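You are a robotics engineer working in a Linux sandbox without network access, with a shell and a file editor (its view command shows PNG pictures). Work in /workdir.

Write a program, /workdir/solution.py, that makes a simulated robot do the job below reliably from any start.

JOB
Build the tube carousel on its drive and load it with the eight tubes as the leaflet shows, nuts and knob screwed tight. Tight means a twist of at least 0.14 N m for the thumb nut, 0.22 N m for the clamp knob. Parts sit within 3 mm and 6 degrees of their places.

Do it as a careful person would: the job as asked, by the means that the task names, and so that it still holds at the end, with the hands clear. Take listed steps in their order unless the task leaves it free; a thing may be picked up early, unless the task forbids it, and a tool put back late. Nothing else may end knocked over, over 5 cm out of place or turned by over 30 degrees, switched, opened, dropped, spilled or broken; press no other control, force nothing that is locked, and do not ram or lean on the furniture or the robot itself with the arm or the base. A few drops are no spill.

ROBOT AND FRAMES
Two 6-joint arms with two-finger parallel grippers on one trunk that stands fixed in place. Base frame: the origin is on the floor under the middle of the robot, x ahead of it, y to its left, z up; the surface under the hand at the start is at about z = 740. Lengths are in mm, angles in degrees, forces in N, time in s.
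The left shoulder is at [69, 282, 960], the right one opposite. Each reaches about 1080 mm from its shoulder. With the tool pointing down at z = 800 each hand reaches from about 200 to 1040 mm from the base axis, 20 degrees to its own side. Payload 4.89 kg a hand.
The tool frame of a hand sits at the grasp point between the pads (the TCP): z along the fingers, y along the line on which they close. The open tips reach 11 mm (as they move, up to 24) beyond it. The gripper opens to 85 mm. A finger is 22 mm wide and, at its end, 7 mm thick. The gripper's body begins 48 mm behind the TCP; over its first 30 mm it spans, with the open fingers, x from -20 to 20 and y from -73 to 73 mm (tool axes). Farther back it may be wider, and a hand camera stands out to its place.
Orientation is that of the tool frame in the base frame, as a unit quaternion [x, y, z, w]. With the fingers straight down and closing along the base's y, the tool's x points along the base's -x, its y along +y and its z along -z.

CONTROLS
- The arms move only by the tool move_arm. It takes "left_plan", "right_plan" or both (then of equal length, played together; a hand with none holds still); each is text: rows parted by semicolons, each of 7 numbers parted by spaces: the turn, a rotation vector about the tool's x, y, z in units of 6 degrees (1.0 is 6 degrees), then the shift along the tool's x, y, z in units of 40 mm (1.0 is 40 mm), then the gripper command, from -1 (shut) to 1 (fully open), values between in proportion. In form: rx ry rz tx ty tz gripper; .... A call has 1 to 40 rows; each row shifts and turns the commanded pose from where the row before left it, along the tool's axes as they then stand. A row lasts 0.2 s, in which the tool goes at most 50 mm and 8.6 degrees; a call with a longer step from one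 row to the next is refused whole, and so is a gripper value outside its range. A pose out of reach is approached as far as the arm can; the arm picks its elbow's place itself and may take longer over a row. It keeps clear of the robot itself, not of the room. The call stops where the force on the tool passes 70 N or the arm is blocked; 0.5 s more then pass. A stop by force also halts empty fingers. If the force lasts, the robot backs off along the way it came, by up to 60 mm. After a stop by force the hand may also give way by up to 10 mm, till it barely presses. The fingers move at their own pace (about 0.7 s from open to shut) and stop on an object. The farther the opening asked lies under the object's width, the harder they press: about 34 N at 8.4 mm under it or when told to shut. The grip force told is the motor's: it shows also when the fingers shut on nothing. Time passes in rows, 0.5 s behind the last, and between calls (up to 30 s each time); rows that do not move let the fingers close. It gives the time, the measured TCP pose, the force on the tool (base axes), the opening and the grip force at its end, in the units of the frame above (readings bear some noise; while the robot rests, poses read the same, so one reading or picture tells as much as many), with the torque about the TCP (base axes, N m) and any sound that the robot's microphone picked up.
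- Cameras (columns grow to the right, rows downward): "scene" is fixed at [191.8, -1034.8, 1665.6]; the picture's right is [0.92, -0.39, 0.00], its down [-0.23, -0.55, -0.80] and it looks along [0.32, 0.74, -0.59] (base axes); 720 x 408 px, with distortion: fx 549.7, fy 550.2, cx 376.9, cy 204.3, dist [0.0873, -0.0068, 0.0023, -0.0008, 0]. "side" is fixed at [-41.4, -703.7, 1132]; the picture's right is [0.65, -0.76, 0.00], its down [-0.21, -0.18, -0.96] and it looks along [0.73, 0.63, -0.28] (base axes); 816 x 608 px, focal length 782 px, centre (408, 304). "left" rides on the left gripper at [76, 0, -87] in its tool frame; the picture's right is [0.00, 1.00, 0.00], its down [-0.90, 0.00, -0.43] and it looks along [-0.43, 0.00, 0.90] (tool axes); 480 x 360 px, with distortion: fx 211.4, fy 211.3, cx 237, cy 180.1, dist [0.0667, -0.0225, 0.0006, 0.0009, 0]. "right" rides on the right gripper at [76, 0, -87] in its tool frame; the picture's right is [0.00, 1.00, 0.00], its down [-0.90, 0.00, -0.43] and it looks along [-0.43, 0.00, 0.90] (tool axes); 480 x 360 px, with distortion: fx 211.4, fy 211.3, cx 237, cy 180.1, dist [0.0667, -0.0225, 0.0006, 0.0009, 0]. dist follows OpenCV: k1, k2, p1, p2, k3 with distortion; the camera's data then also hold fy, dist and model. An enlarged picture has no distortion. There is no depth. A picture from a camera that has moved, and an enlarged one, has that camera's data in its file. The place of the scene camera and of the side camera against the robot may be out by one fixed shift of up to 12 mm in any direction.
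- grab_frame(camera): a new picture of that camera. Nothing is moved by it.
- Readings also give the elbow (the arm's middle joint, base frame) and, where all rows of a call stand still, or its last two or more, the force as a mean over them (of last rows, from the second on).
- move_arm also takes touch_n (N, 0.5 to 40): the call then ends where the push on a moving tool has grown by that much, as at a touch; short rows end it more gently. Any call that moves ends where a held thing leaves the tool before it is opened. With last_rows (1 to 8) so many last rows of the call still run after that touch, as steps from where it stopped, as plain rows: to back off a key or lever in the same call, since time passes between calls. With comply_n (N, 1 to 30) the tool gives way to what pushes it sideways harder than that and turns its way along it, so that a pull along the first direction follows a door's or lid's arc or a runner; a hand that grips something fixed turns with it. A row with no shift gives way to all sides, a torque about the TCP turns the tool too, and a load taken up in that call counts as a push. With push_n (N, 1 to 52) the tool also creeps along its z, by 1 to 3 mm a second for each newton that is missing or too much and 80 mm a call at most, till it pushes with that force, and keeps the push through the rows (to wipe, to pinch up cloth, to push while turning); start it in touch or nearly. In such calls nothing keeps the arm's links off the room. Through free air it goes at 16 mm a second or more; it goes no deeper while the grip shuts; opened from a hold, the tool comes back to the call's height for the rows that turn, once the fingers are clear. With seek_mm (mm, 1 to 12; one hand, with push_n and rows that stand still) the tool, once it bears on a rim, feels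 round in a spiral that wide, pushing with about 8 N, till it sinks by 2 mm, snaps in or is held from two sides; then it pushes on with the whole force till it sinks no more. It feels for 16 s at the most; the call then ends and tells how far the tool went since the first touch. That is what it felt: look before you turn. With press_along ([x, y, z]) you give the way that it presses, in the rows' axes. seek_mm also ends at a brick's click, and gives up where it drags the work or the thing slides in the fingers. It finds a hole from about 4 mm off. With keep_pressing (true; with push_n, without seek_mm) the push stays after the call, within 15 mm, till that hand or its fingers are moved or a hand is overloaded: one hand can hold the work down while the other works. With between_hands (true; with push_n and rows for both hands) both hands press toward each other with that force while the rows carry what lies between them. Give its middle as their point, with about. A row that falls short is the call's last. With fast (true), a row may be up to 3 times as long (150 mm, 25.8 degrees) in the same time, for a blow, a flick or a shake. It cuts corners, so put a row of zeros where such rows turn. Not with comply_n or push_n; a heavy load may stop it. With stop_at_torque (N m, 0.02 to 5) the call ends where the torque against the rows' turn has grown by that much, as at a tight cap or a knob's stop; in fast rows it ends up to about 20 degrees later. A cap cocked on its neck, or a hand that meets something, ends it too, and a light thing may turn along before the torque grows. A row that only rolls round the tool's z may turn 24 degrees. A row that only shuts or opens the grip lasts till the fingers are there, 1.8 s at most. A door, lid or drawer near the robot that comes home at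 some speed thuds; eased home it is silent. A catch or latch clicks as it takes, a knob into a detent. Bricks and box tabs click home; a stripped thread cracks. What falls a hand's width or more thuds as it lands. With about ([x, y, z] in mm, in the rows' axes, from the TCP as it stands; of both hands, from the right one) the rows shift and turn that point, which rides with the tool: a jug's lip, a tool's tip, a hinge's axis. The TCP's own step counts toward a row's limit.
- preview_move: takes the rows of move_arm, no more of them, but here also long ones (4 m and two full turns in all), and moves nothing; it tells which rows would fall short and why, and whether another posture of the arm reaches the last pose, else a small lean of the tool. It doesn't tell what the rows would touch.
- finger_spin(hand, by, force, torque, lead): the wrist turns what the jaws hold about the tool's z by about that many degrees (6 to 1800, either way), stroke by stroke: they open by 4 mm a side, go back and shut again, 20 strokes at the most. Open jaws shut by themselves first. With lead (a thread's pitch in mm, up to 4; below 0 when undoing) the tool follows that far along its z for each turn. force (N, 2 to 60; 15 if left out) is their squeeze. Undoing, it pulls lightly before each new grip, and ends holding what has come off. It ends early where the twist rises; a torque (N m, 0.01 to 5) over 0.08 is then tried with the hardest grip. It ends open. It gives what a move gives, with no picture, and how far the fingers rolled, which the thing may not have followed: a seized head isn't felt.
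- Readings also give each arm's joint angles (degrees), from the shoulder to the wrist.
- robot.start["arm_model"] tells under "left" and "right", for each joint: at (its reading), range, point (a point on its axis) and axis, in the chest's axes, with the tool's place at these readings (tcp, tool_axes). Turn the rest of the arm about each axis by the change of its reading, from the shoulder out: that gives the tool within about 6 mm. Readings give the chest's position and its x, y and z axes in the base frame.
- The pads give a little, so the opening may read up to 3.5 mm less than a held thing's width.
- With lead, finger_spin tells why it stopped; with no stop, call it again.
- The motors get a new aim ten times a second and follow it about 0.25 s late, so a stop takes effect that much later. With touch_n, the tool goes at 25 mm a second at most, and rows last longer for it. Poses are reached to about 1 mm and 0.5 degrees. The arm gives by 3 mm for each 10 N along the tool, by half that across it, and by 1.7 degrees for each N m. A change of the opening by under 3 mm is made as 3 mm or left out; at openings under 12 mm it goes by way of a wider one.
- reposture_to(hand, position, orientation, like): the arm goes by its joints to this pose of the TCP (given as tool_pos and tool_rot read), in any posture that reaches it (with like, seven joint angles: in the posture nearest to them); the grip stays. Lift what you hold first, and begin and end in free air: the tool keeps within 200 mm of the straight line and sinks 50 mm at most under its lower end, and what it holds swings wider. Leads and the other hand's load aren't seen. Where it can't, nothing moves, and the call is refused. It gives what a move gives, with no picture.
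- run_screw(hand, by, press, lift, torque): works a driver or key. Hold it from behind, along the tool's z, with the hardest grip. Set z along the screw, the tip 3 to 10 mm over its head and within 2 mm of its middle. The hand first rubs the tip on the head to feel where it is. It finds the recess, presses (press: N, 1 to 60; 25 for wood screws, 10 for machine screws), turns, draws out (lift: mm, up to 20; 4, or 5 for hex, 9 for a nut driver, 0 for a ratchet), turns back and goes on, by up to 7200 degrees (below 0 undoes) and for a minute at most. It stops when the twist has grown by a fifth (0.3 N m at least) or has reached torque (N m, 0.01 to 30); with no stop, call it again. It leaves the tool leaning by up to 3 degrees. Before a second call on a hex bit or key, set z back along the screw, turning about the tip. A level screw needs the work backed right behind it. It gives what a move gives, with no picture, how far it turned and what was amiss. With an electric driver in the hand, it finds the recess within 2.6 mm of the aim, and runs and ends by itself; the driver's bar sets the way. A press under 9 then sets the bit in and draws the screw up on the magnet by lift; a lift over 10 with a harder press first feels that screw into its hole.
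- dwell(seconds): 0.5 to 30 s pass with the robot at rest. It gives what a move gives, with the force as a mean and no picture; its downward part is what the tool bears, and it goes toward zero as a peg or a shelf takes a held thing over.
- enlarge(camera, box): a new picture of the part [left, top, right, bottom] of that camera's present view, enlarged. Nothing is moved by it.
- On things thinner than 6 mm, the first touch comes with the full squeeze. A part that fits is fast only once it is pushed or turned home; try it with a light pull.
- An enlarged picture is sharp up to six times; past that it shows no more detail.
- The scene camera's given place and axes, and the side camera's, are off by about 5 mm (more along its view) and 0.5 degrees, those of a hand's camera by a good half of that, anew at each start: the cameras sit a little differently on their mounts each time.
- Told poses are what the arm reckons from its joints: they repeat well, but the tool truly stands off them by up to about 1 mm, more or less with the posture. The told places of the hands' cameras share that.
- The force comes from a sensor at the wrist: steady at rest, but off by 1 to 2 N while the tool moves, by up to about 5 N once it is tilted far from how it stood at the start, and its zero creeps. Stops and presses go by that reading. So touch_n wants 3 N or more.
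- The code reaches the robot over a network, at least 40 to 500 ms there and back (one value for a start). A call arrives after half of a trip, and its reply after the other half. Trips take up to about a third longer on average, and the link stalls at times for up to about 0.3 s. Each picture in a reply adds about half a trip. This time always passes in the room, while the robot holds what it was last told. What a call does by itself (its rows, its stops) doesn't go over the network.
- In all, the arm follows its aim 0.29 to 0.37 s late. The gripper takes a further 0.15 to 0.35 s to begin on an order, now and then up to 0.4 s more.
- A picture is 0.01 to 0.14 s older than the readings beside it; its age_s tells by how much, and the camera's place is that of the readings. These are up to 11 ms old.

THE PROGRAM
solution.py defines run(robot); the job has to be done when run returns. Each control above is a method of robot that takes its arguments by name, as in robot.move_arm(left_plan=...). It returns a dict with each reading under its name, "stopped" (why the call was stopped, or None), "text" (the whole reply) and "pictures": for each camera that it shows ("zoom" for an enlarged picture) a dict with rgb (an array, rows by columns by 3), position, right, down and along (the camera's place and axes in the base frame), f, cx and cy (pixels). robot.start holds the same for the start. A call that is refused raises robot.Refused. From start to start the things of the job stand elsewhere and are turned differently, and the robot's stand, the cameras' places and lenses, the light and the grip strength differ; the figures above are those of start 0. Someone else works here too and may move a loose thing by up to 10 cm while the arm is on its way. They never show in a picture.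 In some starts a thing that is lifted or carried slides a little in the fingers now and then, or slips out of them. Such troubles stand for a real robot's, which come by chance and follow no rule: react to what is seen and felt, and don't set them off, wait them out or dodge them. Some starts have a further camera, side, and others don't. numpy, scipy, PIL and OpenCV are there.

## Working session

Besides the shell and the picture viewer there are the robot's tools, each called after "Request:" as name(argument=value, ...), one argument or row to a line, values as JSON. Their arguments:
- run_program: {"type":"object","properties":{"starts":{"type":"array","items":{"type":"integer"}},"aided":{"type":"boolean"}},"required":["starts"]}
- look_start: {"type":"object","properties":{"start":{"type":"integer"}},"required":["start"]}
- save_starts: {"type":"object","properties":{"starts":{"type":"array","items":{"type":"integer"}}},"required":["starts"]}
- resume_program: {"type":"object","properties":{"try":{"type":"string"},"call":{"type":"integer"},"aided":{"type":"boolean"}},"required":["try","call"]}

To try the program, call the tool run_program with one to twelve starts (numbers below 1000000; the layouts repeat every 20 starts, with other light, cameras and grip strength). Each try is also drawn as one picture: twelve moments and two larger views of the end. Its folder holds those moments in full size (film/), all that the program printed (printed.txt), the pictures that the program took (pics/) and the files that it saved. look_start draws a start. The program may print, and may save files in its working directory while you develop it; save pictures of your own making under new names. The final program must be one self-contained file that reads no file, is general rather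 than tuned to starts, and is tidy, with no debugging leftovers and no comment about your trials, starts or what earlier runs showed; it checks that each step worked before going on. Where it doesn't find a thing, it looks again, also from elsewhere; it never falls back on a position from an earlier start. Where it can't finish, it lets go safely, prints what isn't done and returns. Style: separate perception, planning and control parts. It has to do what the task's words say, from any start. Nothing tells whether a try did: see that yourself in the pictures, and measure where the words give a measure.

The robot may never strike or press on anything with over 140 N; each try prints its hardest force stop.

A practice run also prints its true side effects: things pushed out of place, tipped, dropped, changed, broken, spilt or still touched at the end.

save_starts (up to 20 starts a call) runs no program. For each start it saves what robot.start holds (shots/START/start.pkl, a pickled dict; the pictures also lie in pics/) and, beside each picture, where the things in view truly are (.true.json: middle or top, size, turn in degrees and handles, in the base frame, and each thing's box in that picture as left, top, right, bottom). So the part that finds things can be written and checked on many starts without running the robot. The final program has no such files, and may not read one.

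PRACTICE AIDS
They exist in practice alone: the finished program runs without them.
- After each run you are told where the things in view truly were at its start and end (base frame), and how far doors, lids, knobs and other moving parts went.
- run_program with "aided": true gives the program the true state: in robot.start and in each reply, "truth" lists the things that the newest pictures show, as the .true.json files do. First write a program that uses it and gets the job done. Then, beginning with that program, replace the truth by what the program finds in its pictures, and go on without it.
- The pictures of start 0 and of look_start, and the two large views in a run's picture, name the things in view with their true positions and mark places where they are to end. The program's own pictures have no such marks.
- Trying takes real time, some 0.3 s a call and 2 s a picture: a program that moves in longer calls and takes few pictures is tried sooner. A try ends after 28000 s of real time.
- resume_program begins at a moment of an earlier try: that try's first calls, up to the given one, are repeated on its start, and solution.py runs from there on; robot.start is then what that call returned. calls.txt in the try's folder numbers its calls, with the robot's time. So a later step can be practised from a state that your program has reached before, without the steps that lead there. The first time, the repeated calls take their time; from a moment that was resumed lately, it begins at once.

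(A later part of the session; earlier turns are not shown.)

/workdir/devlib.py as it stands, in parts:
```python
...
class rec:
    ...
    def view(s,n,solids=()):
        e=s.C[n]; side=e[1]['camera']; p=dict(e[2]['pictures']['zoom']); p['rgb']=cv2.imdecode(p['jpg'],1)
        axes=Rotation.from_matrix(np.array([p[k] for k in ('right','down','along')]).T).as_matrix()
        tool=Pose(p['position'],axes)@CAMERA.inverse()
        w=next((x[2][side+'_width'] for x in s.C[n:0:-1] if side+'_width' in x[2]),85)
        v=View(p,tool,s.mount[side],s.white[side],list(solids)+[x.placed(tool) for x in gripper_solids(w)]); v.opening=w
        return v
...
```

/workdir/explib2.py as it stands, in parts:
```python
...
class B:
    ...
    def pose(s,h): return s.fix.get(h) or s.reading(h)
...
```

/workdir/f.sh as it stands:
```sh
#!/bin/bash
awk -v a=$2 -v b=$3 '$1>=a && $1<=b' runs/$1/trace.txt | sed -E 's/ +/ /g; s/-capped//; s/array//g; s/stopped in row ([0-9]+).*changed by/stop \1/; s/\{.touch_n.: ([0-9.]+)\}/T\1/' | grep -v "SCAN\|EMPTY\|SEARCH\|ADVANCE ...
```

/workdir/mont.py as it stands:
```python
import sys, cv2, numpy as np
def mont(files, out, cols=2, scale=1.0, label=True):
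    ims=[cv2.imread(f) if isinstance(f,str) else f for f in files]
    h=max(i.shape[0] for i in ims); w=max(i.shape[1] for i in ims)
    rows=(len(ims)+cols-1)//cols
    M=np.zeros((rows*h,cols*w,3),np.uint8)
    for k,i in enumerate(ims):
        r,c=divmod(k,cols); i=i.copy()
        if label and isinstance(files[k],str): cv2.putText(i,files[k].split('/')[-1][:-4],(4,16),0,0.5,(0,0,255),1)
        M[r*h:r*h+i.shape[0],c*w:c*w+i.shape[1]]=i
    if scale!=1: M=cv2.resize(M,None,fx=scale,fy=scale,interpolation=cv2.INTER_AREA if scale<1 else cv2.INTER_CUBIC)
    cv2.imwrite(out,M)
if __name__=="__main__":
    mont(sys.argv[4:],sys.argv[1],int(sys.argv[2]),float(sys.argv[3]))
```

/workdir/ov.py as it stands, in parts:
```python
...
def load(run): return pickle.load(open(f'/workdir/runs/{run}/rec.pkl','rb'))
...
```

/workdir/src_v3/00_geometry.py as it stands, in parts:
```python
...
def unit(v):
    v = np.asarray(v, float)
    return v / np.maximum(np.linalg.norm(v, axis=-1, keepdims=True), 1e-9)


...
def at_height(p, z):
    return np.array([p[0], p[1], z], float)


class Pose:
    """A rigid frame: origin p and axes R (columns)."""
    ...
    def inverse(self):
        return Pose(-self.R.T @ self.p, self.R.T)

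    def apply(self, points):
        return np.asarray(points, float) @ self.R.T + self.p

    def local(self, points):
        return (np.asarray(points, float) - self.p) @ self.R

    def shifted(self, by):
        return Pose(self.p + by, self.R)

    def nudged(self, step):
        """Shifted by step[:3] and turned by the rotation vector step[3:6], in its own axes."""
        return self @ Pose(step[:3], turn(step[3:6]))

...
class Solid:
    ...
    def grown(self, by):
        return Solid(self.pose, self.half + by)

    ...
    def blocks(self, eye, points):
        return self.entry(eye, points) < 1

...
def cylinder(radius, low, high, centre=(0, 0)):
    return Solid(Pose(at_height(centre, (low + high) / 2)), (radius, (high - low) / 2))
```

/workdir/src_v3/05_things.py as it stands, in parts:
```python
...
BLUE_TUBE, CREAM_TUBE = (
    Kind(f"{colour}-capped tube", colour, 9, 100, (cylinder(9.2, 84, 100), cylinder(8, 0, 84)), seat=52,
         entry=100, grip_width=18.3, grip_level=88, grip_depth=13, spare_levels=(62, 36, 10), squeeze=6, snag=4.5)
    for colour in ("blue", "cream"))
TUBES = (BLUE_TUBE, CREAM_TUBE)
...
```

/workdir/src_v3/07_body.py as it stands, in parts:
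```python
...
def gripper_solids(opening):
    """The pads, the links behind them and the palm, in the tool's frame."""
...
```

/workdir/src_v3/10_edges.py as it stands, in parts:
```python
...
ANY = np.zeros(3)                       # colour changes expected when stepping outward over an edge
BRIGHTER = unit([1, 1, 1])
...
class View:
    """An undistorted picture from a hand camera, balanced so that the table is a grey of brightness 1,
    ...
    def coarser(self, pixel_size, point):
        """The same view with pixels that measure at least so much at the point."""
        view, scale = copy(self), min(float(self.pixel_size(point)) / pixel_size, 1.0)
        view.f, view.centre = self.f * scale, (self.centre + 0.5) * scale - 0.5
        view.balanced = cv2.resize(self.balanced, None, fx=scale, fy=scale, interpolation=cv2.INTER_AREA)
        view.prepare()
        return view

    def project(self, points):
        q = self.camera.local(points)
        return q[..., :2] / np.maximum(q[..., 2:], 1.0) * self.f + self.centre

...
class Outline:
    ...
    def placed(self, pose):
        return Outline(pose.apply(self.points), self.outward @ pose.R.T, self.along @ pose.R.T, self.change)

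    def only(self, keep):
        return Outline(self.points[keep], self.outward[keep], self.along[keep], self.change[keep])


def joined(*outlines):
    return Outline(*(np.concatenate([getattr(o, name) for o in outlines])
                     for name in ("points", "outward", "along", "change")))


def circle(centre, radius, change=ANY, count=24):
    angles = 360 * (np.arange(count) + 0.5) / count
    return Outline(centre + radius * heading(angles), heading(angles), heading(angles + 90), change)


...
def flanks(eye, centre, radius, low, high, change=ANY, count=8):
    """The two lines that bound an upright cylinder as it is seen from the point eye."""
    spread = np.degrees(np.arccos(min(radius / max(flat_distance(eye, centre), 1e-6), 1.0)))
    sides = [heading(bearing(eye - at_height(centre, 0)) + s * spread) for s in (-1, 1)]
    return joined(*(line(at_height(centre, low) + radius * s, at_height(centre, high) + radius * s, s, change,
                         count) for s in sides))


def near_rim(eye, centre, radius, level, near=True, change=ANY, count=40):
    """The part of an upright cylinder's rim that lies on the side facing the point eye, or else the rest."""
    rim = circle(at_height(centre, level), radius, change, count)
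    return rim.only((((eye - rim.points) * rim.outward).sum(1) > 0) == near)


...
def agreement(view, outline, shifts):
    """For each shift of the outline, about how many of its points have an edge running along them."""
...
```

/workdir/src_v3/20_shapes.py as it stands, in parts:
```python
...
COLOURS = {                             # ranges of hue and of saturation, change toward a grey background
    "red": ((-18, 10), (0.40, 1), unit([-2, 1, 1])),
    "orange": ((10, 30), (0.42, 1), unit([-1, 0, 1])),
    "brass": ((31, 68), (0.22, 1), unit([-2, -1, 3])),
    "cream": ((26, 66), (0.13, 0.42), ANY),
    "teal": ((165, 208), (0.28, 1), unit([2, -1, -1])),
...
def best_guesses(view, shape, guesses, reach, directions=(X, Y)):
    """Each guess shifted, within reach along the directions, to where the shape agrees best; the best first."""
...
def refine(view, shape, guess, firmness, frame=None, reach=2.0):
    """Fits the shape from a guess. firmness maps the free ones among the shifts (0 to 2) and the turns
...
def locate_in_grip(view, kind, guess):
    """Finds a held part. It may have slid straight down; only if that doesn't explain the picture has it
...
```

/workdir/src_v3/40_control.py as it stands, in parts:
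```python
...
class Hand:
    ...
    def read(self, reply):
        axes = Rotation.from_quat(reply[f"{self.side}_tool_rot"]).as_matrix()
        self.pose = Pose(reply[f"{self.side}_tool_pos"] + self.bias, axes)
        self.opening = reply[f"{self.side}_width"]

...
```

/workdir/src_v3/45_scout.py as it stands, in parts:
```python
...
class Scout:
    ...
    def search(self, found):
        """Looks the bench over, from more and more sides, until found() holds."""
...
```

View /workdir/view/a.png

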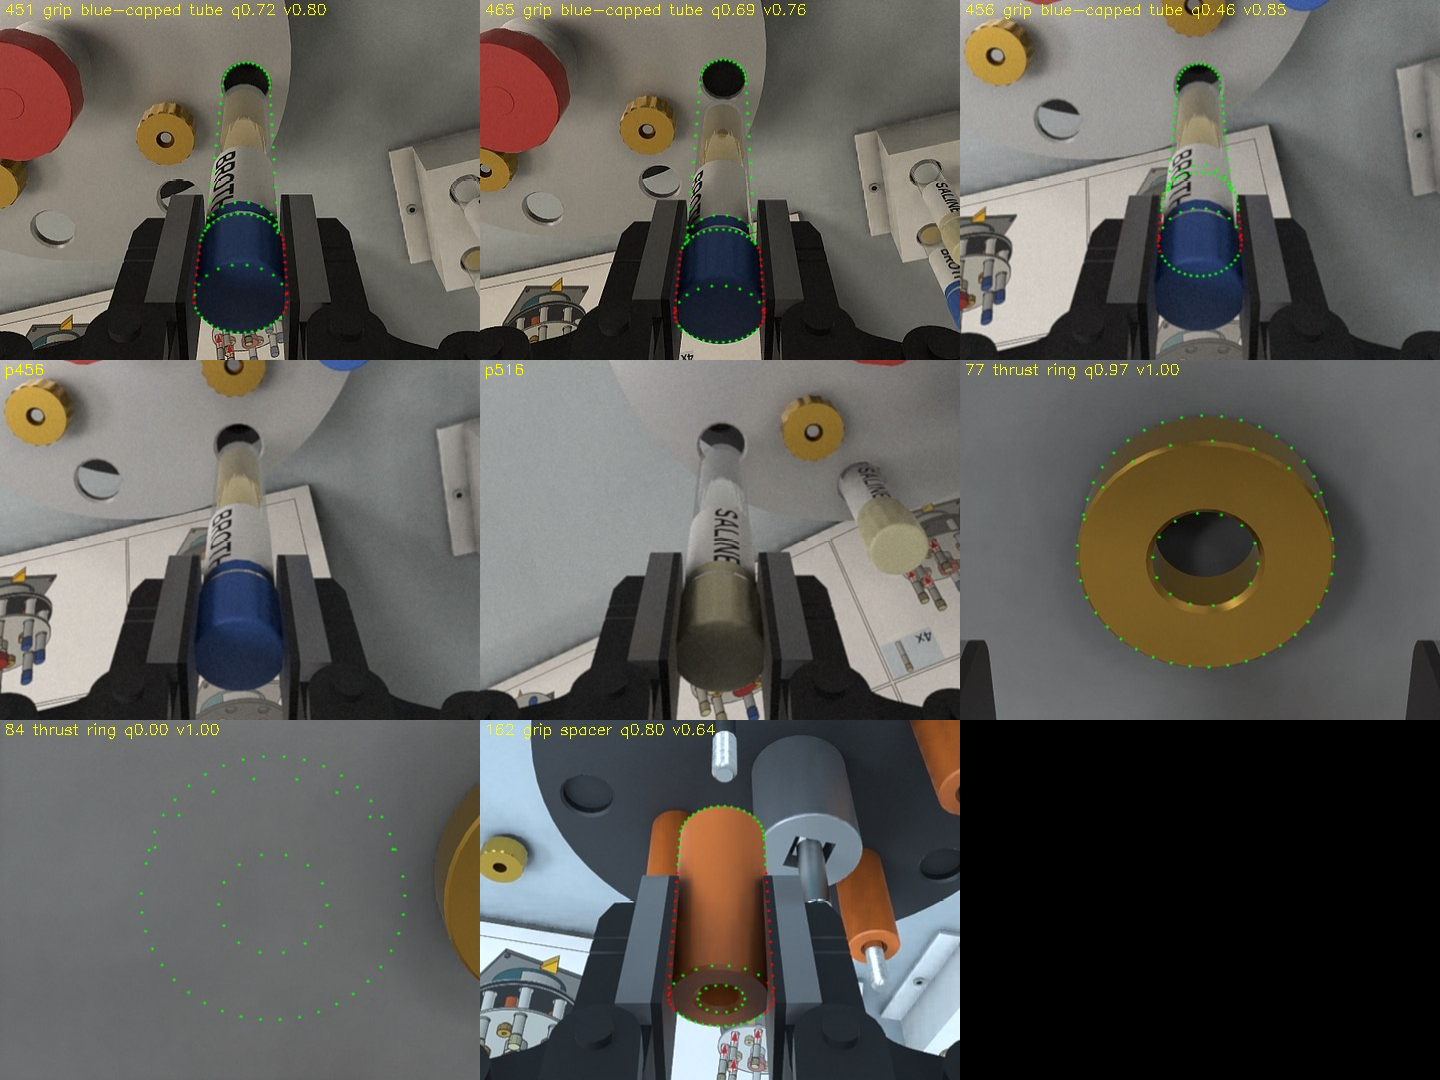

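```bash
cd /workdir && cat > t30.py <<'E'
from devlib import *
import re
# collect in-grip tube pictures with the guess pose (from the trace: result minus shift, upright unless swung before)
S=[]
for f in sorted(glob.glob('runs/024_*/trace.txt')+glob.glob('runs/01[5-9]_*/trace.txt')):
    run=f[5:-10]; L=open(f).read().split('\n'); R=None; first=False
    for l in L:
        if ' PUT ' in l: first=True
        m=re.match(r'(\d+) \d+\s+in grip (.*tube) shift \[(.*?)\] turn \[(.*?)\] in tool \[(.*?)\] q([\d.]+)',l)
        if m and first:
            first=False
            try: R=R or rec(run)
            except Exception as e: print(run,e); break
            n=int(m[1]); v=R.view(n); s=np.array(m[3].split(),float); it=np.array(m[5].split(),float)
            guess=Pose(v.tool.apply(it)-s)
            e=R.C[n]; S.append((run,n,m[2],e[2]['pictures']['zoom'],v.tool.p,v.tool.R,R.mount[e[1]['camera']].p,R.mount[e[1]['camera']].R,R.white[e[1]['camera']],v.opening,guess.p,s))
pickle.dump(S,open('grip_tubes.pkl','wb')); print(len(S))
E
python3 t30.py
cat > t31lib.py <<'E'
from devlib import *
S=pickle.load(open('grip_tubes.pkl','rb'))
def sample(e):
    run,n,name,p,tp,tR,mp,mR,white,w,gp,s=e; p=dict(p); p['rgb']=cv2.imdecode(p['jpg'],1); tool=Pose(tp,tR)
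    return View(p,tool,Pose(mp,mR),white,[x.placed(tool) for x in gripper_solids(w-1.2)]),(BLUE_TUBE if 'blue' in name else CREAM_TUBE),Pose(gp)
E
python3 - <<'E'
import sys; sys.path.insert(0,'/workdir')
exec(open('/workdir/t31lib.py').read())
ims=[]
for i in (3,20,45,70,100,131):
    v,k,g=sample(S[i]); im=cv2.resize(v.rgb[:,:,::-1],None,fx=2.5,fy=2.5,interpolation=cv2.INTER_CUBIC)
    eye=g.local(v.camera.p)
    for z in range(0,101,10):
        u=(v.project(g.apply(unit(at_height(eye,0))*(8 if z<80 else 9.15)+z*Z))+.5)*2.5; cv2.circle(im,tuple(u.astype(int)),2,(0,0,255),-1); cv2.putText(im,str(z),(int(u[0])+105,int(u[1])+3),0,.4,(0,0,255))
    c=int(u[0]); ims.append(im[100:880,c-130:c+140])
cv2.imwrite('/workdir/view/a.png',np.hstack(ims))
E
```

```text
161
```

View /workdir/view/a.png

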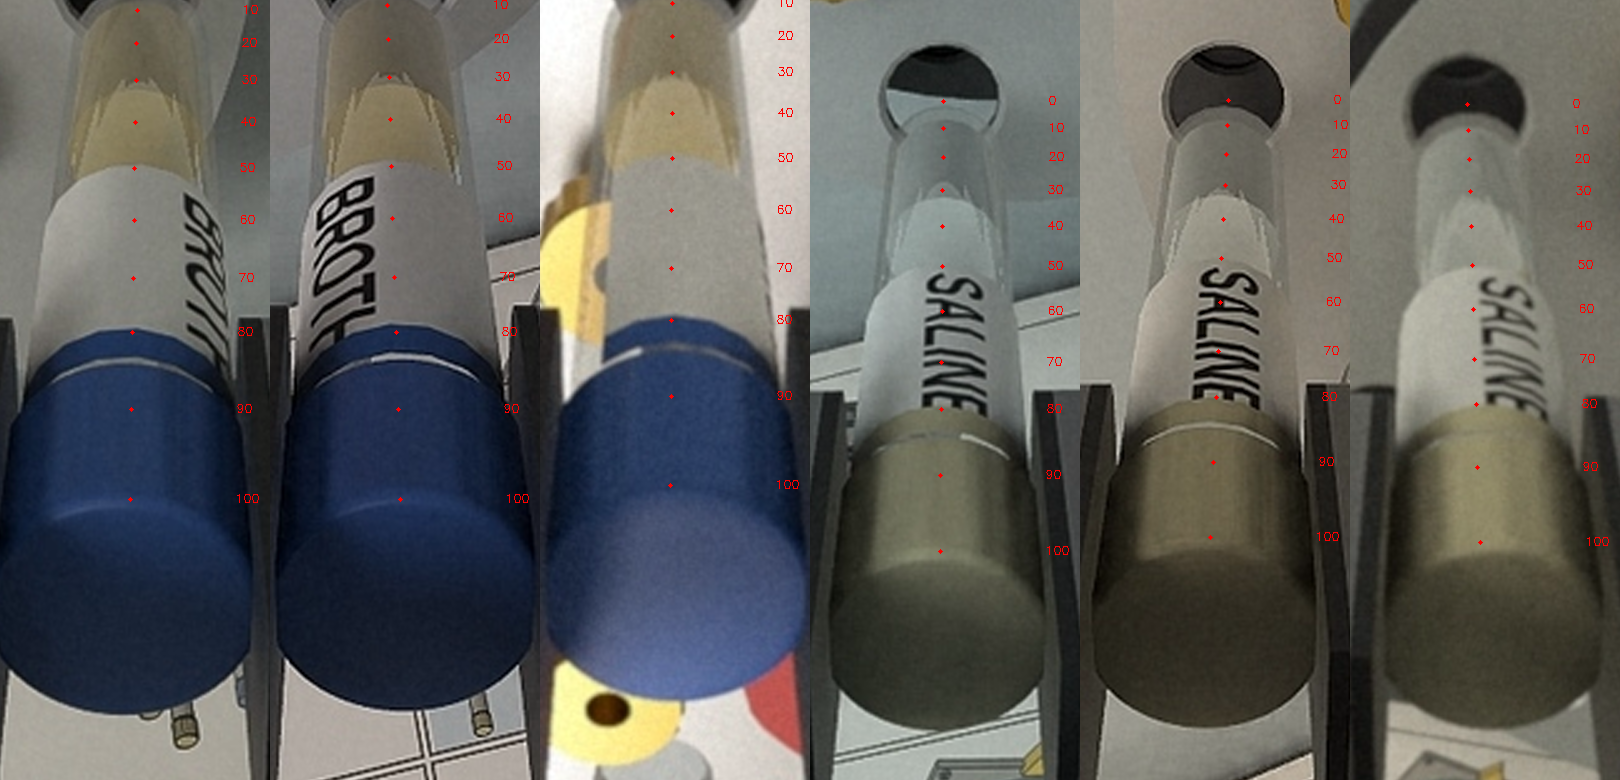

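```bash
cd /workdir && cat > t31.py <<'E'
exec(open('/workdir/t31lib.py').read())
import sys
old=part_shape
def make(var):
    def ps(kind):
        if kind not in TUBES or var=='old': return old(kind)
        ch=COLOURS[kind.colour][2]
        edge=ch if kind is BLUE_TUBE else unit([1,1,2.5])
        def tube(eye):
            pcs=[near_rim(eye,(0,0),9.15,99.6,eye[2]<=99.6,ch), flanks(eye,(0,0),9.15,84.3,99.6,ch,4)]
            if eye[2]>99.6: pcs.append(near_rim(eye,(0,0),9.0,99.6,count=30))
            pcs+= [near_rim(eye,(0,0),8.2,80,True,edge), near_rim(eye,(0,0),8.1,50,count=24), flanks(eye,(0,0),8.05,6,78,ANY,10)]
            if 'b' in var: pcs.append(near_rim(eye,(0,0),7.4,1.0,eye[2]>1,count=int(var[1:])))
            o=joined(*pcs); return o.only(~cylinder(9.15,84.3,99.6).grown(-.45).blocks(eye,o.points))
        return tube
    return ps
for var in sys.argv[1:]:
    part_shape=make(var)
    res={}
    for i,e in enumerate(S):
        if i%2: continue
        v,k,g=sample(e)
        piv=Pose(g.apply(88*Z),v.tool.R)
        for name,gg in (('0',g),('z8',g.shifted(8*Z)),('z14',g.shifted(14*Z)),('s+6',piv.nudged([0,0,0,0,6,0])@piv.inverse()@g),('s-6',piv.nudged([0,0,0,0,-6,0])@piv.inverse()@g),('s3',piv.nudged([0,0,0,0,3,0])@piv.inverse()@g)):
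            s=locate_in_grip(v,k,gg); d=s.pose.p-g.p
            res.setdefault(name,[]).append((*d,s.quality,k is BLUE_TUBE))
    for name,r in res.items():
        r=np.array(r); bad=(np.hypot(r[:,0],r[:,1])>2)|(abs(r[:,2])>2); 
        print(var,name,'bad blue %d cream %d of %d'%((bad&(r[:,4]>0)).sum(),(bad&(r[:,4]==0)).sum(),len(r)),'dz',np.percentile(r[:,2],[2,50,98]).round(1),'dxy',np.percentile(np.hypot(r[:,0],r[:,1]),[50,95]).round(1),'q',np.percentile(r[:,3],[2,20,50]).round(2))
E
time (python3 t31.py old n > o1.txt & python3 t31.py b16 b32 > o2.txt; wait); cat o1.txt o2.txt
```

```text
old 0 bad blue 1 cream 9 of 81 dz [-20.9   0.    0.8] dxy [0.1 0.2] q [0.42 0.6  0.67]
old z8 bad blue 0 cream 0 of 81 dz [-0.6  0.1  0.8] dxy [0.1 0.2] q [0.46 0.61 0.68]
old z14 bad blue 0 cream 0 of 81 dz [-0.6  0.1  0.8] dxy [0.1 0.2] q [0.46 0.61 0.68]
old s+6 bad blue 40 cream 41 of 81 dz [-0.5  0.3  0.9] dxy [9.2 9.2] q [0.45 0.56 0.61]
old s-6 bad blue 40 cream 41 of 81 dz [-20.5   0.7   1.7] dxy [9.2 9.2] q [0.43 0.52 0.58]
old s3 bad blue 40 cream 41 of 81 dz [-16.6  -0.1   0.6] dxy [4.6 4.6] q [0.45 0.56 0.65]
n 0 bad blue 1 cream 9 of 81 dz [-20.9   0.    0.8] dxy [0.1 0.2] q [0.42 0.6  0.67]
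n z8 bad blue 0 cream 0 of 81 dz [-0.6  0.1  0.8] dxy [0.1 0.2] q [0.46 0.61 0.68]
n z14 bad blue 0 cream 0 of 81 dz [-0.6  0.1  0.8] dxy [0.1 0.2] q [0.46 0.61 0.68]
n s+6 bad blue 40 cream 41 of 81 dz [-0.5  0.3  0.9] dxy [9.2 9.2] q [0.45 0.56 0.61]
n s-6 bad blue 40 cream 41 of 81 dz [-20.5   0.7   1.7] dxy [9.2 9.2] q [0.43 0.52 0.58]
n s3 bad blue 40 cream 41 of 81 dz [-16.6  -0.1   0.6] dxy [4.6 4.6] q [0.45 0.56 0.65]
b16 0 bad blue 1 cream 9 of 81 dz [-20.9   0.    0.8] dxy [0.1 0.2] q [0.42 0.6  0.67]
b16 z8 bad blue 0 cream 0 of 81 dz [-0.6  0.1  0.8] dxy [0.1 0.2] q [0.46 0.61 0.68]
b16 z14 bad blue 0 cream 0 of 81 dz [-0.6  0.1  0.8] dxy [0.1 0.2] q [0.46 0.61 0.68]
b16 s+6 bad blue 40 cream 41 of 81 dz [-0.5  0.3  0.9] dxy [9.2 9.2] q [0.45 0.56 0.61]
b16 s-6 bad blue 40 cream 41 of 81 dz [-20.5   0.7   1.7] dxy [9.2 9.2] q [0.43 0.52 0.58]
b16 s3 bad blue 40 cream 41 of 81 dz [-16.6  -0.1   0.6] dxy [4.6 4.6] q [0.45 0.56 0.65]
b32 0 bad blue 1 cream 9 of 81 dz [-20.9   0.    0.8] dxy [0.1 0.2] q [0.42 0.6  0.67]
b32 z8 bad blue 0 cream 0 of 81 dz [-0.6  0.1  0.8] dxy [0.1 0.2] q [0.46 0.61 0.68]
b32 z14 bad blue 0 cream 0 of 81 dz [-0.6  0.1  0.8] dxy [0.1 0.2] q [0.46 0.61 0.68]
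b32 s+6 bad blue 40 cream 41 of 81 dz [-0.5  0.3  0.9] dxy [9.2 9.2] q [0.45 0.56 0.61]
b32 s-6 bad blue 40 cream 41 of 81 dz [-20.5   0.7   1.7] dxy [9.2 9.2] q [0.43 0.52 0.58]
b32 s3 bad blue 40 cream 41 of 81 dz [-16.6  -0.1   0.6] dxy [4.6 4.6] q [0.45 0.56 0.65]
real	0m15.089s
user	0m29.085s
sys	0m0.446s
```

```bash
cd /workdir && sed -i 's/^    part_shape=make(var)/    import devlib; devlib.part_shape=make(var)/' t31.py && (python3 t31.py n > o1.txt & python3 t31.py b16 b32 > o2.txt; wait); cat o1.txt o2.txt
```

```text
n 0 bad blue 0 cream 26 of 81 dz [-17.1  -0.2   0.5] dxy [0.1 0.2] q [0.5  0.59 0.65]
n z8 bad blue 0 cream 1 of 81 dz [-0.7  0.   0.6] dxy [0.1 0.2] q [0.5  0.57 0.65]
n z14 bad blue 0 cream 1 of 81 dz [-0.7  0.   0.6] dxy [0.1 0.2] q [0.5  0.57 0.65]
n s+6 bad blue 40 cream 41 of 81 dz [-18.2  -0.1   0.5] dxy [9.2 9.2] q [0.36 0.49 0.54]
n s-6 bad blue 36 cream 41 of 81 dz [-17.7   0.5   5.6] dxy [9.2 9.5] q [0.37 0.47 0.55]
n s3 bad blue 39 cream 41 of 81 dz [-18.   -0.    0.7] dxy [4.6 4.6] q [0.4  0.51 0.57]
b16 0 bad blue 0 cream 17 of 81 dz [-17.1  -0.1   0.6] dxy [0.1 0.2] q [0.51 0.58 0.64]
b16 z8 bad blue 0 cream 1 of 81 dz [-0.7 -0.   0.6] dxy [0.1 0.2] q [0.5  0.59 0.65]
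b16 z14 bad blue 0 cream 1 of 81 dz [-0.7 -0.   0.6] dxy [0.1 0.2] q [0.51 0.59 0.65]
b16 s+6 bad blue 38 cream 40 of 81 dz [-2.6 -0.1  0.6] dxy [9.2 9.2] q [0.39 0.48 0.54]
b16 s-6 bad blue 36 cream 39 of 81 dz [-19.3 -12.8   3.5] dxy [9.2 9.6] q [0.38 0.46 0.54]
b16 s3 bad blue 38 cream 41 of 81 dz [-17.7  -0.2   0.9] dxy [4.6 4.6] q [0.35 0.49 0.53]
b32 0 bad blue 0 cream 9 of 81 dz [-17.2  -0.1   0.5] dxy [0.1 0.2] q [0.51 0.58 0.65]
b32 z8 bad blue 0 cream 1 of 81 dz [-0.7 -0.   0.6] dxy [0.1 0.2] q [0.5  0.58 0.65]
b32 z14 bad blue 0 cream 0 of 81 dz [-0.7 -0.   0.6] dxy [0.1 0.2] q [0.5  0.58 0.66]
b32 s+6 bad blue 40 cream 41 of 81 dz [-2.8 -0.   2.7] dxy [9.2 9.2] q [0.36 0.48 0.54]
b32 s-6 bad blue 38 cream 41 of 81 dz [-19.8 -13.6   2.8] dxy [9.2 9.7] q [0.36 0.47 0.54]
b32 s3 bad blue 37 cream 41 of 81 dz [-17.8  -0.7   3.2] dxy [4.6 9.8] q [0.32 0.48 0.53]
```

```bash
cd /workdir && cat > t32.py <<'E'
exec(open('/workdir/t31lib.py').read())
zs=np.arange(-22,6.1,.25)
for K in TUBES:
    T={}
    for e in S:
        v,k,g=sample(e)
        if k is not K: continue
        eye=g.local(v.camera.p); ch=COLOURS[k.colour][2]
        P={'far':near_rim(eye,(0,0),9.15,99.6,False,ch),'farB':near_rim(eye,(0,0),9.15,99.6,False,BRIGHTER),'near':near_rim(eye,(0,0),9.0,99.6),'line':near_rim(eye,(0,0),9.15,84.3),
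           'collar':near_rim(eye,(0,0),8.2,80,True,ch if k is BLUE_TUBE else unit([1,1,2.5])),'collarB':near_rim(eye,(0,0),8.2,80,True,unit([-1,-1,2])),'label':near_rim(eye,(0,0),8.1,50),'bot':near_rim(eye,(0,0),7.4,1),'capfl':flanks(eye,(0,0),9.15,84.3,99.6,ch,10),'fl':flanks(eye,(0,0),8.05,6,78,ANY,10)}
        for n,o in P.items(): T.setdefault(n,[]).append(agreement(v,o.placed(g),zs[:,None]*Z)/len(o.points))
    print(K.name)
    for n,t in T.items():
        t=np.array(t); m=t.mean(0); near=abs(zs)<=4; far=zs<-6
        print('  %-8s peak near %.2f at %.2f (p10 %.2f) | far %.2f at %.1f | argmax near pct'%(n,m[near].max(),zs[near][m[near].argmax()],np.percentile(t[:,near].max(1),10),m[far].max(),zs[far][m[far].argmax()]),np.percentile(zs[near][t[:,near].argmax(1)],[10,50,90]))
E
python3 t32.py
```

```text
blue-capped tube
  far      peak near 0.33 at 0.00 (p10 0.22) | far 0.02 at -6.2 | argmax near pct [-0.5   0.    0.28]
  farB     peak near 0.44 at -0.25 (p10 0.37) | far 0.01 at -6.2 | argmax near pct [-0.75 -0.25  0.25]
  near     peak near 0.24 at 0.00 (p10 0.20) | far 0.59 at -20.0 | argmax near pct [-0.75  0.5   1.75]
  line     peak near 0.54 at -4.00 (p10 0.51) | far 0.30 at -6.2 | argmax near pct [-4.   -1.75 -0.25]
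  collar   peak near 0.37 at -2.00 (p10 0.30) | far 0.01 at -21.8 | argmax near pct [-2.5  -1.75 -1.25]
  collarB  peak near 0.02 at 1.50 (p10 0.02) | far -0.01 at -10.5 | argmax near pct [0.75 1.5  2.  ]
  label    peak near 0.59 at -0.25 (p10 0.41) | far 0.35 at -17.2 | argmax near pct [-1.   -0.25  0.5 ]
  bot      peak near 0.56 at -1.00 (p10 0.50) | far 0.33 at -22.0 | argmax near pct [-1.75 -0.75  0.28]
  capfl    peak near 0.09 at 0.50 (p10 0.05) | far 0.07 at -6.2 | argmax near pct [-1.55  0.75  3.03]
  fl       peak near 0.45 at 1.00 (p10 0.34) | far 0.43 at -7.2 | argmax near pct [-1.77  1.    3.25]
cream-capped tube
  far      peak near 0.55 at 0.00 (p10 0.49) | far 0.19 at -20.0 | argmax near pct [-0.75 -0.25  0.25]
  farB     peak near 0.46 at 0.00 (p10 0.35) | far 0.03 at -6.2 | argmax near pct [-0.75  0.    0.25]
  near     peak near 0.28 at 1.50 (p10 0.25) | far 0.39 at -16.2 | argmax near pct [0.5  1.25 2.  ]
  line     peak near 0.39 at -0.75 (p10 0.37) | far 0.36 at -7.2 | argmax near pct [-4.   -0.75  0.  ]
  collar   peak near 0.25 at -4.00 (p10 0.17) | far 0.19 at -12.5 | argmax near pct [-4.   -3.25 -1.75]
  collarB  peak near 0.10 at -2.00 (p10 0.07) | far -0.01 at -8.0 | argmax near pct [-2.5  -1.75 -1.25]
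  label    peak near 0.41 at -0.25 (p10 0.31) | far 0.44 at -16.8 | argmax near pct [-1.  0.  2.]
  bot      peak near 0.46 at -1.00 (p10 0.29) | far 0.34 at -22.0 | argmax near pct [-2.25 -0.5   1.  ]
  capfl    peak near 0.52 at -3.75 (p10 0.19) | far 0.60 at -18.0 | argmax near pct [-4.   -3.25  0.75]
  fl       peak near 0.52 at 2.00 (p10 0.37) | far 0.49 at -6.2 | argmax near pct [-1.5   1.75  3.25]
```

```bash
cd /workdir && ./f.sh 018_start5 333 362 130 | grep -v "upper disc\|SEEK\|LOWER"; python3 ov.py 018_start5 a 3 0.9 336 343 350
```

```text
333 585 locate blue tube [694.92 23.34 796. ] moved [-0.26 -2.03] yaw -15.00 q0.44 v0.60 col 1.00
334 588 move l 10 T25 [695.0, 23.9, 942.1] q6 6.6 tilt 0 F [-0.6, -1.8, 0.9] w 18.4 21.4 
334 588 PUT [682.17 19.29 792. ]
335 590 move l 4 [682.9, 19.6, 960.2] q6 -6.2 tilt 0 F [0.1, 0.7, 0.4] w 18.4 21.6 
336 590 in grip blue tube shift [ 0.01 0.03 -6.76] turn [-0. 0. 0.4] in tool [ -0.04 0.36 107.52] q0.40 v0.80
338 592 move l 3 [680.5, 23.8, 952.8] q6 -7.0 tilt 0 F [0.0, 0.3, 0.8] w 18.4 20.6 
339 594 move l 19 T8.0 [681.7, 23.2, 944.3] q6 -7.1 tilt 1 F [0.7, -0.7, 4.0] w 18.4 20.9 ["stop 8 as much as was asked; the comma
340 611 move l 2 {'push_n': 10, 'seek_mm': 4} [685.0, 24.7, 940.4] q6 -7.9 tilt 1 F [-0.1, -1.8, 8.0] w 18.0 21.2 ['the left tool 
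341 613 move l 13 T8.0 [685.1, 25.0, 941.8] q6 -7.9 tilt 1 F [0.7, -1.0, 2.8] w 18.0 21.1 ["stop 3 as much as was asked; the comma
342 615 move l 6 T25 [683.7, 25.3, 965.3] q6 -7.8 tilt 1 F [0.4, 0.3, -0.4] w 18.0 20.8 
343 615 in grip blue tube shift [0. 0.02 2.73] turn [-0. -0. 0.08] in tool [ -0.02 0.35 104.79] q0.31 v0.78
345 617 move l 3 [681.1, 22.7, 950.1] q6 -7.0 tilt 1 F [0.3, 0.0, 1.2] w 18.0 21.2 
346 619 move l 19 T8.0 [681.4, 22.1, 941.7] q6 -7.0 tilt 1 F [0.4, -0.5, 3.5] w 18.0 20.9 ["stop 8 as much as was asked; the comma
347 636 move l 2 {'push_n': 10, 'seek_mm': 4} [684.8, 22.9, 937.7] q6 -7.1 tilt 0 F [-0.5, -0.6, 9.1] w 18.0 21.1 ['the left tool 
348 637 move l 13 T8.0 [685.3, 22.8, 938.2] q6 -7.2 tilt 1 F [1.4, -0.3, 2.3] w 18.0 20.4 ["stop 3 as much as was asked; the comma
349 639 move l 6 T25 [684.2, 23.6, 963.8] q6 -6.7 tilt 0 F [0.3, 0.3, 0.0] w 18.0 20.9 
350 639 in grip blue tube shift [0.01 0.03 4.23] turn [-0. 0. 0.27] in tool [ 0. 0.37 100.56] q0.36 v0.78
352 641 move l 3 [680.9, 22.9, 945.3] q6 -7.5 tilt 0 F [1.2, 0.4, 0.5] w 18.0 21.1 
353 643 move l 18 T8.0 [681.1, 21.9, 938.0] q6 -7.0 tilt 1 F [0.7, 0.2, 3.1] w 18.0 21.1 ["stop 7 as much as was asked; the comman
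354 661 move l 2 {'push_n': 10, 'seek_mm': 4} [677.9, 18.6, 934.5] q6 -6.6 tilt 0 F [2.9, 1.0, 8.3] w 18.0 21.0 ['the left tool we
355 662 move l 13 T8.0 [677.4, 18.2, 935.3] q6 -6.5 tilt 0 F [1.9, 0.7, 3.4] w 18.0 20.9 ["stop 3 as much as was asked; the comman
356 664 move l 6 T25 [676.3, 19.1, 959.4] q6 -6.6 tilt 1 F [0.0, 0.2, -0.1] w 18.0 20.5 
356 664 SETBACK the blue tube doesn't go into its place
356 664 REGROUP
357 666 move l 5 T20 [676.2, 18.9, 979.8] q6 -6.6 tilt 1 F [0.1, -0.1, -0.5] w 18.0 20.3 
357 666 SET_DOWN [553.48 150.24 740. ]
358 669 move l 13 [554.4, 150.3, 861.7] q6 -1.1 tilt 0 F [0.2, 0.2, 0.3] w 18.0 20.5 
359 672 move l 13 T5 [554.0, 150.2, 836.8] q6 -1.1 tilt 0 F [0.0, 0.2, 0.2] w 18.0 20.4 
360 674 move l 1 [554.0, 150.2, 836.7] q6 -0.6 tilt 0 F [0.2, 0.3, 0.8] w 30.8 0.1 
361 676 move l 4 [554.0, 150.2, 882.4] q6 -0.7 tilt 1 F [-0.1, 0.1, 0.2] w 30.8 0.1 
362 676 locate blue tube [551.65 153.77 740. ] moved [-1.83 3.53] yaw -15.00 q0.28 v1.00 col 0.00
362 676 SETBACK the blue tube isn't where it was thought to be
```

View /workdir/view/a.png

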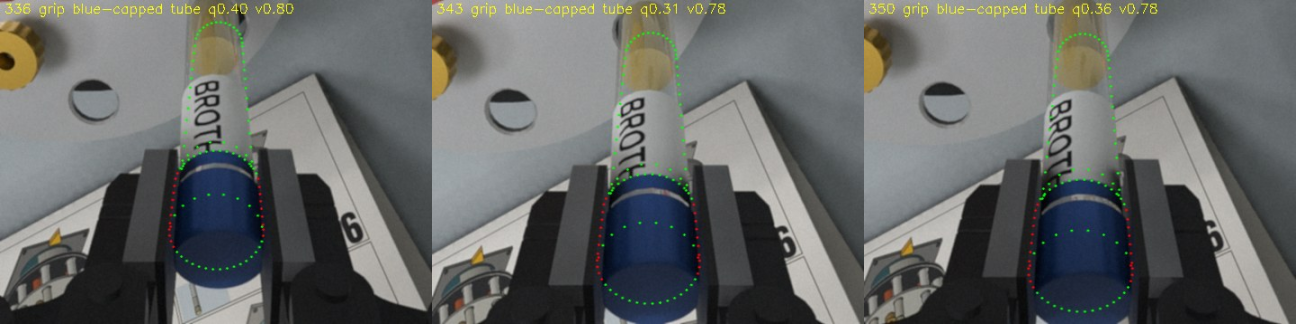

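```bash
cd /workdir && cat > t33.py <<'E'
exec(open('/workdir/t31lib.py').read())
import sys
def held_tube(var):
    def shape(eye):
        pcs=[near_rim(eye,(0,0),9.15,99.6,eye[2]<=99.6,BRIGHTER if 'B' in var else ANY,30), near_rim(eye,(0,0),8.2,78.2,True,BRIGHTER,24), near_rim(eye,(0,0),8.1,49.8,count=40 if 'L' in var else 24)]
        if 'n' in var: pcs.append(near_rim(eye,(0,0),9.0,100,count=16))
        if 'f' in var: pcs.append(flanks(eye,(0,0),8.1,50,74,ANY,4))
        if 'b' in var: pcs.append(near_rim(eye,(0,0),7.4,0,count=16))
        o=joined(*pcs); return o.only(abs((o.outward@unit(at_height(eye,0))))>0.45) if 'c' in var else o
    return shape
def fit(view,kind,guess,var):
    shape=held_tube(var)
    rough = best_guesses(view, shape, [guess.shifted(-5 * Z)], 10, [Z])[0]
    slid = refine(view, shape, rough, {0: 2, 1: 2, 2: 0.02, 5: 0.05}, reach=3 if 'R' in var else 1.5)
    grip = Pose(guess.apply(kind.grip_level * Z), view.tool.R)
    swings = [grip.nudged([0, 0, 0, 0, angle, 0]) @ grip.inverse() @ guess for angle in np.arange(-18, 19, 1.5)]
    rough = best_guesses(view.coarser(0.4, grip.p), shape, swings, 7, view.tool.R.T[::2])[0]
    swung = refine(view, shape, rough, {0: 0.25, 1: 1, 2: 0.15, 3: 0.5, 4: 0.1, 5: 0.15}, grip, reach=3 if 'R' in var else 1.5)
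    return slid,swung
if __name__=='__main__':
  for var in sys.argv[1:]:
    res={}
    for i,e in enumerate(S):
        if i%2 or e[0]=='018_start5' or (e[0]=='024_start28' and e[1] in (540,678)): continue
        v,k,g=sample(e)
        piv=Pose(g.apply(88*Z),v.tool.R)
        for name,gg in (('0',g),('z8',g.shifted(8*Z)),('s+8',piv.nudged([0,0,0,0,8,0])@piv.inverse()@g),('s-3',piv.nudged([0,0,0,0,-3,0])@piv.inverse()@g)):
            a,b=fit(v,k,gg,var)
            res.setdefault(name,[]).append((*(a.pose.p-g.p),a.quality,*(b.pose.p-g.p),b.quality))
    for name,r in res.items():
        r=np.array(r); p=lambda x,q:np.percentile(x,q).round(2)
        print(var,name,'slid |dz|',p(abs(r[:,2]),[50,95,100]),'q',p(r[:,3],[0,10,50,90]),'| swung dxy',p(np.hypot(r[:,4],r[:,5]),[50,80,95]),'q',p(r[:,7],[10,50]),'gain',p(r[:,7]-r[:,3],[10,50,90,100]))
E
(python3 t33.py BL BLc BLcb > o1.txt & python3 t33.py Lc BLcn BLfb > o2.txt; wait); cat o1.txt o2.txt
```

```text
BL 0 slid |dz| [0.21 0.64 1.09] q [0.49 0.66 0.84 0.95] | swung dxy [ 0.82 20.72 22.69] q [0.55 0.76] gain [-0.26 -0.02  0.09  0.29]
BL z8 slid |dz| [0.21 0.64 1.1 ] q [0.49 0.66 0.84 0.95] | swung dxy [0.51 0.94 6.76] q [0.69 0.86] gain [-0.04  0.    0.11  0.19]
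BL s+8 slid |dz| [0.57 5.98 6.48] q [0.33 0.43 0.49 0.57] | swung dxy [ 0.78 20.77 22.69] q [0.55 0.76] gain [0.01 0.29 0.44 0.65]
BL s-3 slid |dz| [0.69 4.46 5.26] q [0.31 0.44 0.55 0.62] | swung dxy [ 0.63 18.95 20.74] q [0.62 0.8 ] gain [0.08 0.28 0.4  0.45]
BLc 0 slid |dz| [0.2  0.65 1.02] q [0.47 0.64 0.85 0.97] | swung dxy [ 0.68 17.04 20.87] q [0.59 0.84] gain [-0.2   0.    0.09  0.25]
BLc z8 slid |dz| [0.2  0.64 1.1 ] q [0.47 0.64 0.85 0.97] | swung dxy [ 0.59  1.24 17.61] q [0.62 0.85] gain [-0.09  0.    0.11  0.19]
BLc s+8 slid |dz| [0.64 5.95 6.33] q [0.33 0.38 0.42 0.54] | swung dxy [ 0.66 16.87 21.01] q [0.6  0.83] gain [0.15 0.36 0.55 0.64]
BLc s-3 slid |dz| [0.46 4.28 4.66] q [0.28 0.39 0.52 0.62] | swung dxy [ 0.59  3.97 20.19] q [0.62 0.85] gain [0.12 0.31 0.42 0.58]
BLcb 0 slid |dz| [0.18 0.64 1.17] q [0.47 0.66 0.84 0.95] | swung dxy [ 0.47  0.88 18.29] q [0.68 0.87] gain [-0.05  0.03  0.1   0.21]
BLcb z8 slid |dz| [0.19 0.64 1.17] q [0.47 0.66 0.84 0.95] | swung dxy [0.48 0.88 9.17] q [0.69 0.87] gain [-0.05  0.01  0.08  0.21]
BLcb s+8 slid |dz| [0.64 5.83 6.33] q [0.29 0.34 0.39 0.49] | swung dxy [ 0.47  0.89 19.51] q [0.63 0.87] gain [0.2  0.43 0.61 0.67]
BLcb s-3 slid |dz| [0.56 4.65 8.55] q [0.24 0.36 0.48 0.56] | swung dxy [ 0.47  0.89 18.29] q [0.66 0.87] gain [0.23 0.38 0.52 0.62]
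Lc 0 slid |dz| [ 0.19  0.69 14.62] q [0.38 0.64 0.85 0.97] | swung dxy [ 0.68 16.45 20.56] q [0.61 0.83] gain [-0.21  0.    0.09  0.25]
Lc z8 slid |dz| [0.19 0.64 1.1 ] q [0.47 0.64 0.85 0.97] | swung dxy [ 0.59  1.24 17.8 ] q [0.62 0.85] gain [-0.09  0.    0.11  0.19]
Lc s+8 slid |dz| [0.67 5.95 6.38] q [0.3  0.36 0.45 0.55] | swung dxy [ 0.63  1.75 20.72] q [0.62 0.83] gain [0.17 0.37 0.53 0.64]
Lc s-3 slid |dz| [ 0.53  4.59 15.17] q [0.3  0.39 0.53 0.64] | swung dxy [ 0.56  1.53 19.27] q [0.66 0.85] gain [0.12 0.31 0.43 0.58]
BLcn 0 slid |dz| [0.2  0.65 1.03] q [0.53 0.62 0.79 0.92] | swung dxy [ 0.61 16.09 20.07] q [0.56 0.78] gain [-0.18  0.    0.07  0.3 ]
BLcn z8 slid |dz| [0.22 0.65 1.02] q [0.49 0.62 0.79 0.92] | swung dxy [ 0.59 15.53 18.75] q [0.55 0.79] gain [-0.11  0.    0.08  0.18]
BLcn s+8 slid |dz| [0.58 1.81 6.31] q [0.31 0.34 0.42 0.49] | swung dxy [ 0.59 16.16 19.79] q [0.61 0.77] gain [0.13 0.36 0.54 0.64]
BLcn s-3 slid |dz| [0.42 4.06 4.62] q [0.27 0.4  0.53 0.6 ] | swung dxy [ 0.63 16.21 19.96] q [0.56 0.79] gain [0.07 0.26 0.45 0.5 ]
BLfb 0 slid |dz| [0.21 0.64 1.18] q [0.57 0.7  0.81 0.91] | swung dxy [0.56 2.89 9.33] q [0.65 0.83] gain [-0.1   0.    0.08  0.25]
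BLfb z8 slid |dz| [0.21 0.65 1.18] q [0.57 0.7  0.81 0.91] | swung dxy [0.52 1.68 8.95] q [0.65 0.84] gain [-0.11  0.02  0.08  0.16]
BLfb s+8 slid |dz| [0.53 4.82 6.28] q [0.29 0.4  0.47 0.54] | swung dxy [ 0.53  2.3  11.62] q [0.64 0.84] gain [0.15 0.34 0.5  0.64]
BLfb s-3 slid |dz| [ 2.66  5.34 10.45] q [0.35 0.41 0.51 0.61] | swung dxy [0.52 1.99 8.6 ] q [0.63 0.83] gain [0.18 0.3  0.43 0.46]
```

```bash
cd /workdir && cat > t34.py <<'E'
exec(open('/workdir/t31lib.py').read())
import sys
def held(var):
    def shape(eye):
        arcs = joined(near_rim(eye, (0, 0), 9.15, 99.6, eye[2] <= 99.6, BRIGHTER, 30), near_rim(eye, (0, 0), 8.2, 78.2, True, BRIGHTER, 24),
                      near_rim(eye, (0, 0), 8.1, 49.8), near_rim(eye, (0, 0), 7.4, 0, count=24 if 'B' in var else 16))
        arcs=arcs.only(np.abs(arcs.outward @ unit(at_height(eye, 0))) > 0.45)
        return joined(arcs,flanks(eye,(0,0),8.1,50,74,ANY,4)) if 'f' in var else arcs
    return shape
def fit(view,kind,guess,var):
    shape=held(var)
    rough = best_guesses(view, shape, [guess.shifted(-5 * Z)], 10, [Z])[0]
    slid = refine(view, shape, rough, {0: 2, 1: 2, 2: 0.02, 5: 0.05}, reach=3 if 'R' in var else 2)
    grip = Pose(guess.apply(kind.grip_level * Z), view.tool.R)
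    swings = [grip.nudged([0, 0, 0, 0, angle, 0]) @ grip.inverse() @ guess for angle in np.arange(-18, 19, 1.5)]
    rough = best_guesses(view.coarser(0.6 if 'C' in var else 0.4, grip.p), shape, swings, 7, view.tool.R.T[::2])[:6]
    swung = max((refine(view, shape, r, {0: 0.25, 1: 1, 2: 0.15, 3: 0.5, 4: 0.1, 5: 0.15}, grip, reach=3 if 'R' in var else 2) for r in rough),key=lambda s:s.quality)
    return slid,swung
if __name__=='__main__':
  for var in sys.argv[1:]:
    res={}
    for i,e in enumerate(S):
        if i%2==0 or e[0]=='018_start5' or (e[0]=='024_start28' and e[1] in (540,678)): continue
        v,k,g=sample(e)
        piv=Pose(g.apply(88*Z),v.tool.R)
        for name,gg in (('0',g),('s+8',piv.nudged([0,0,0,0,8,0])@piv.inverse()@g),('s-3z4',(piv.nudged([0,0,0,0,-3,0])@piv.inverse()@g).shifted(4*Z))):
            a,b=fit(v,k,gg,var); c=b if a.quality<0.65 and b.quality>a.quality+.2 else a
            res.setdefault(name,[]).append((*(c.pose.p-g.p),a.quality,b.quality,c is b))
    for name,r in res.items():
        r=np.array(r); p=lambda x,q:np.percentile(x,q).round(2)
        print(var,name,'n',len(r),'swung chosen',int(r[:,5].sum()),'dxy>1.5:',(np.hypot(r[:,0],r[:,1])>1.5).sum(),'>8:',(np.hypot(r[:,0],r[:,1])>9.5).sum(),'dz>1.5',(abs(r[:,2])>1.5).sum(),'q',p(r[:,3],[0,10,50,90]),'gain',p(r[:,4]-r[:,3],[10,50,90,100]))
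E
(python3 t34.py b B Bf > o1.txt & python3 t34.py bf bR bRC > o2.txt; wait); cat o1.txt o2.txt
```

```text
b 0 n 74 swung chosen 3 dxy>1.5: 1 >8: 1 dz>1.5 3 q [0.46 0.7  0.84 0.95] gain [-0.03  0.03  0.13  0.38]
b s+8 n 74 swung chosen 72 dxy>1.5: 7 >8: 7 dz>1.5 14 q [0.3  0.33 0.42 0.5 ] gain [0.28 0.46 0.61 0.7 ]
b s-3z4 n 74 swung chosen 72 dxy>1.5: 9 >8: 5 dz>1.5 17 q [0.24 0.36 0.46 0.55] gain [0.29 0.42 0.54 0.58]
B 0 n 74 swung chosen 3 dxy>1.5: 1 >8: 1 dz>1.5 1 q [0.41 0.68 0.84 0.95] gain [0.   0.02 0.13 0.44]
B s+8 n 74 swung chosen 73 dxy>1.5: 6 >8: 5 dz>1.5 17 q [0.27 0.32 0.4  0.48] gain [0.3  0.49 0.61 0.72]
B s-3z4 n 74 swung chosen 72 dxy>1.5: 8 >8: 4 dz>1.5 14 q [0.2  0.32 0.45 0.52] gain [0.3  0.44 0.58 0.68]
Bf 0 n 74 swung chosen 1 dxy>1.5: 0 >8: 0 dz>1.5 1 q [0.47 0.72 0.85 0.94] gain [-0.02  0.02  0.1   0.33]
Bf s+8 n 74 swung chosen 73 dxy>1.5: 6 >8: 2 dz>1.5 16 q [0.29 0.35 0.43 0.51] gain [0.29 0.47 0.56 0.67]
Bf s-3z4 n 74 swung chosen 72 dxy>1.5: 6 >8: 1 dz>1.5 15 q [0.22 0.41 0.49 0.57] gain [0.27 0.4  0.49 0.54]
bf 0 n 74 swung chosen 1 dxy>1.5: 0 >8: 0 dz>1.5 1 q [0.47 0.7  0.85 0.94] gain [-0.02  0.02  0.11  0.38]
bf s+8 n 74 swung chosen 69 dxy>1.5: 7 >8: 6 dz>1.5 13 q [0.3  0.36 0.45 0.53] gain [0.24 0.43 0.56 0.65]
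bf s-3z4 n 74 swung chosen 67 dxy>1.5: 10 >8: 1 dz>1.5 12 q [0.31 0.41 0.51 0.59] gain [0.22 0.37 0.48 0.53]
bR 0 n 74 swung chosen 4 dxy>1.5: 2 >8: 2 dz>1.5 2 q [0.46 0.69 0.86 0.95] gain [-0.03  0.03  0.11  0.33]
bR s+8 n 74 swung chosen 72 dxy>1.5: 7 >8: 7 dz>1.5 14 q [0.29 0.34 0.42 0.5 ] gain [0.28 0.46 0.59 0.68]
bR s-3z4 n 74 swung chosen 72 dxy>1.5: 6 >8: 4 dz>1.5 17 q [0.   0.34 0.46 0.55] gain [0.29 0.43 0.55 0.78]
bRC 0 n 74 swung chosen 3 dxy>1.5: 2 >8: 1 dz>1.5 2 q [0.46 0.69 0.86 0.95] gain [-0.03  0.03  0.1   0.26]
bRC s+8 n 74 swung chosen 73 dxy>1.5: 9 >8: 9 dz>1.5 15 q [0.29 0.34 0.42 0.5 ] gain [0.27 0.46 0.59 0.68]
bRC s-3z4 n 74 swung chosen 71 dxy>1.5: 7 >8: 4 dz>1.5 15 q [0.   0.34 0.46 0.55] gain [0.27 0.41 0.55 0.73]
```

```bash
cd /workdir && python3 - <<'E'
import re,glob,collections,numpy as np
D=collections.defaultdict(list)
for f in sorted(glob.glob('runs/024_*/trace.txt')):
    L=open(f).read().split('\n')
    for i,l in enumerate(L):
        if ' LOWER ' in l:
            k=[x for x in L[i-4:i] if 'in grip' in x][-1]; name=re.search('in grip (.*) shift',k)[1]; rest=float(l.split('[')[1].strip(']').split()[2])
            it=np.array(re.search(r'in tool \[(.*?)\]',k)[1].split(),float)
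            m=L[i+2]; z=float(re.search(r'\[[^\]]*, ([\d.]+)\] q6',m)[1]); tilt=int(re.search(r'tilt (\d+)',m)[1])
            if tilt<3: D[name].append(('stopped' in m, z-it[2]-rest))
for k,v in D.items():
    v=np.array(v); print(k,len(v),'touch %.2f'%v[:,0].mean(),'z-rest',np.percentile(v[:,1],[0,10,50,90,100]).round(1))
E
```

```text
thrust ring 11 touch 0.00 z-rest [-0.8 -0.5 -0.1  0.4  1. ]
lower disc 12 touch 0.08 z-rest [-1.  -0.8 -0.6 -0.2 -0.1]
spacer 35 touch 0.06 z-rest [-1.  -0.9 -0.6 -0.2 40.4]
upper disc 12 touch 0.58 z-rest [ 0.6  0.6  0.9 21.  21. ]
thumb nut 42 touch 0.05 z-rest [-0.9 -0.5  0.1  0.4  4.8]
clamp knob 11 touch 0.73 z-rest [-0.5 -0.1  0.   0.3  0.4]
blue-capped tube 48 touch 0.17 z-rest [-4.  -0.8 -0.6 -0.3 -0.2]
cream-capped tube 54 touch 0.24 z-rest [-4.3 -3.3 -0.5 -0.1 54.3]
```

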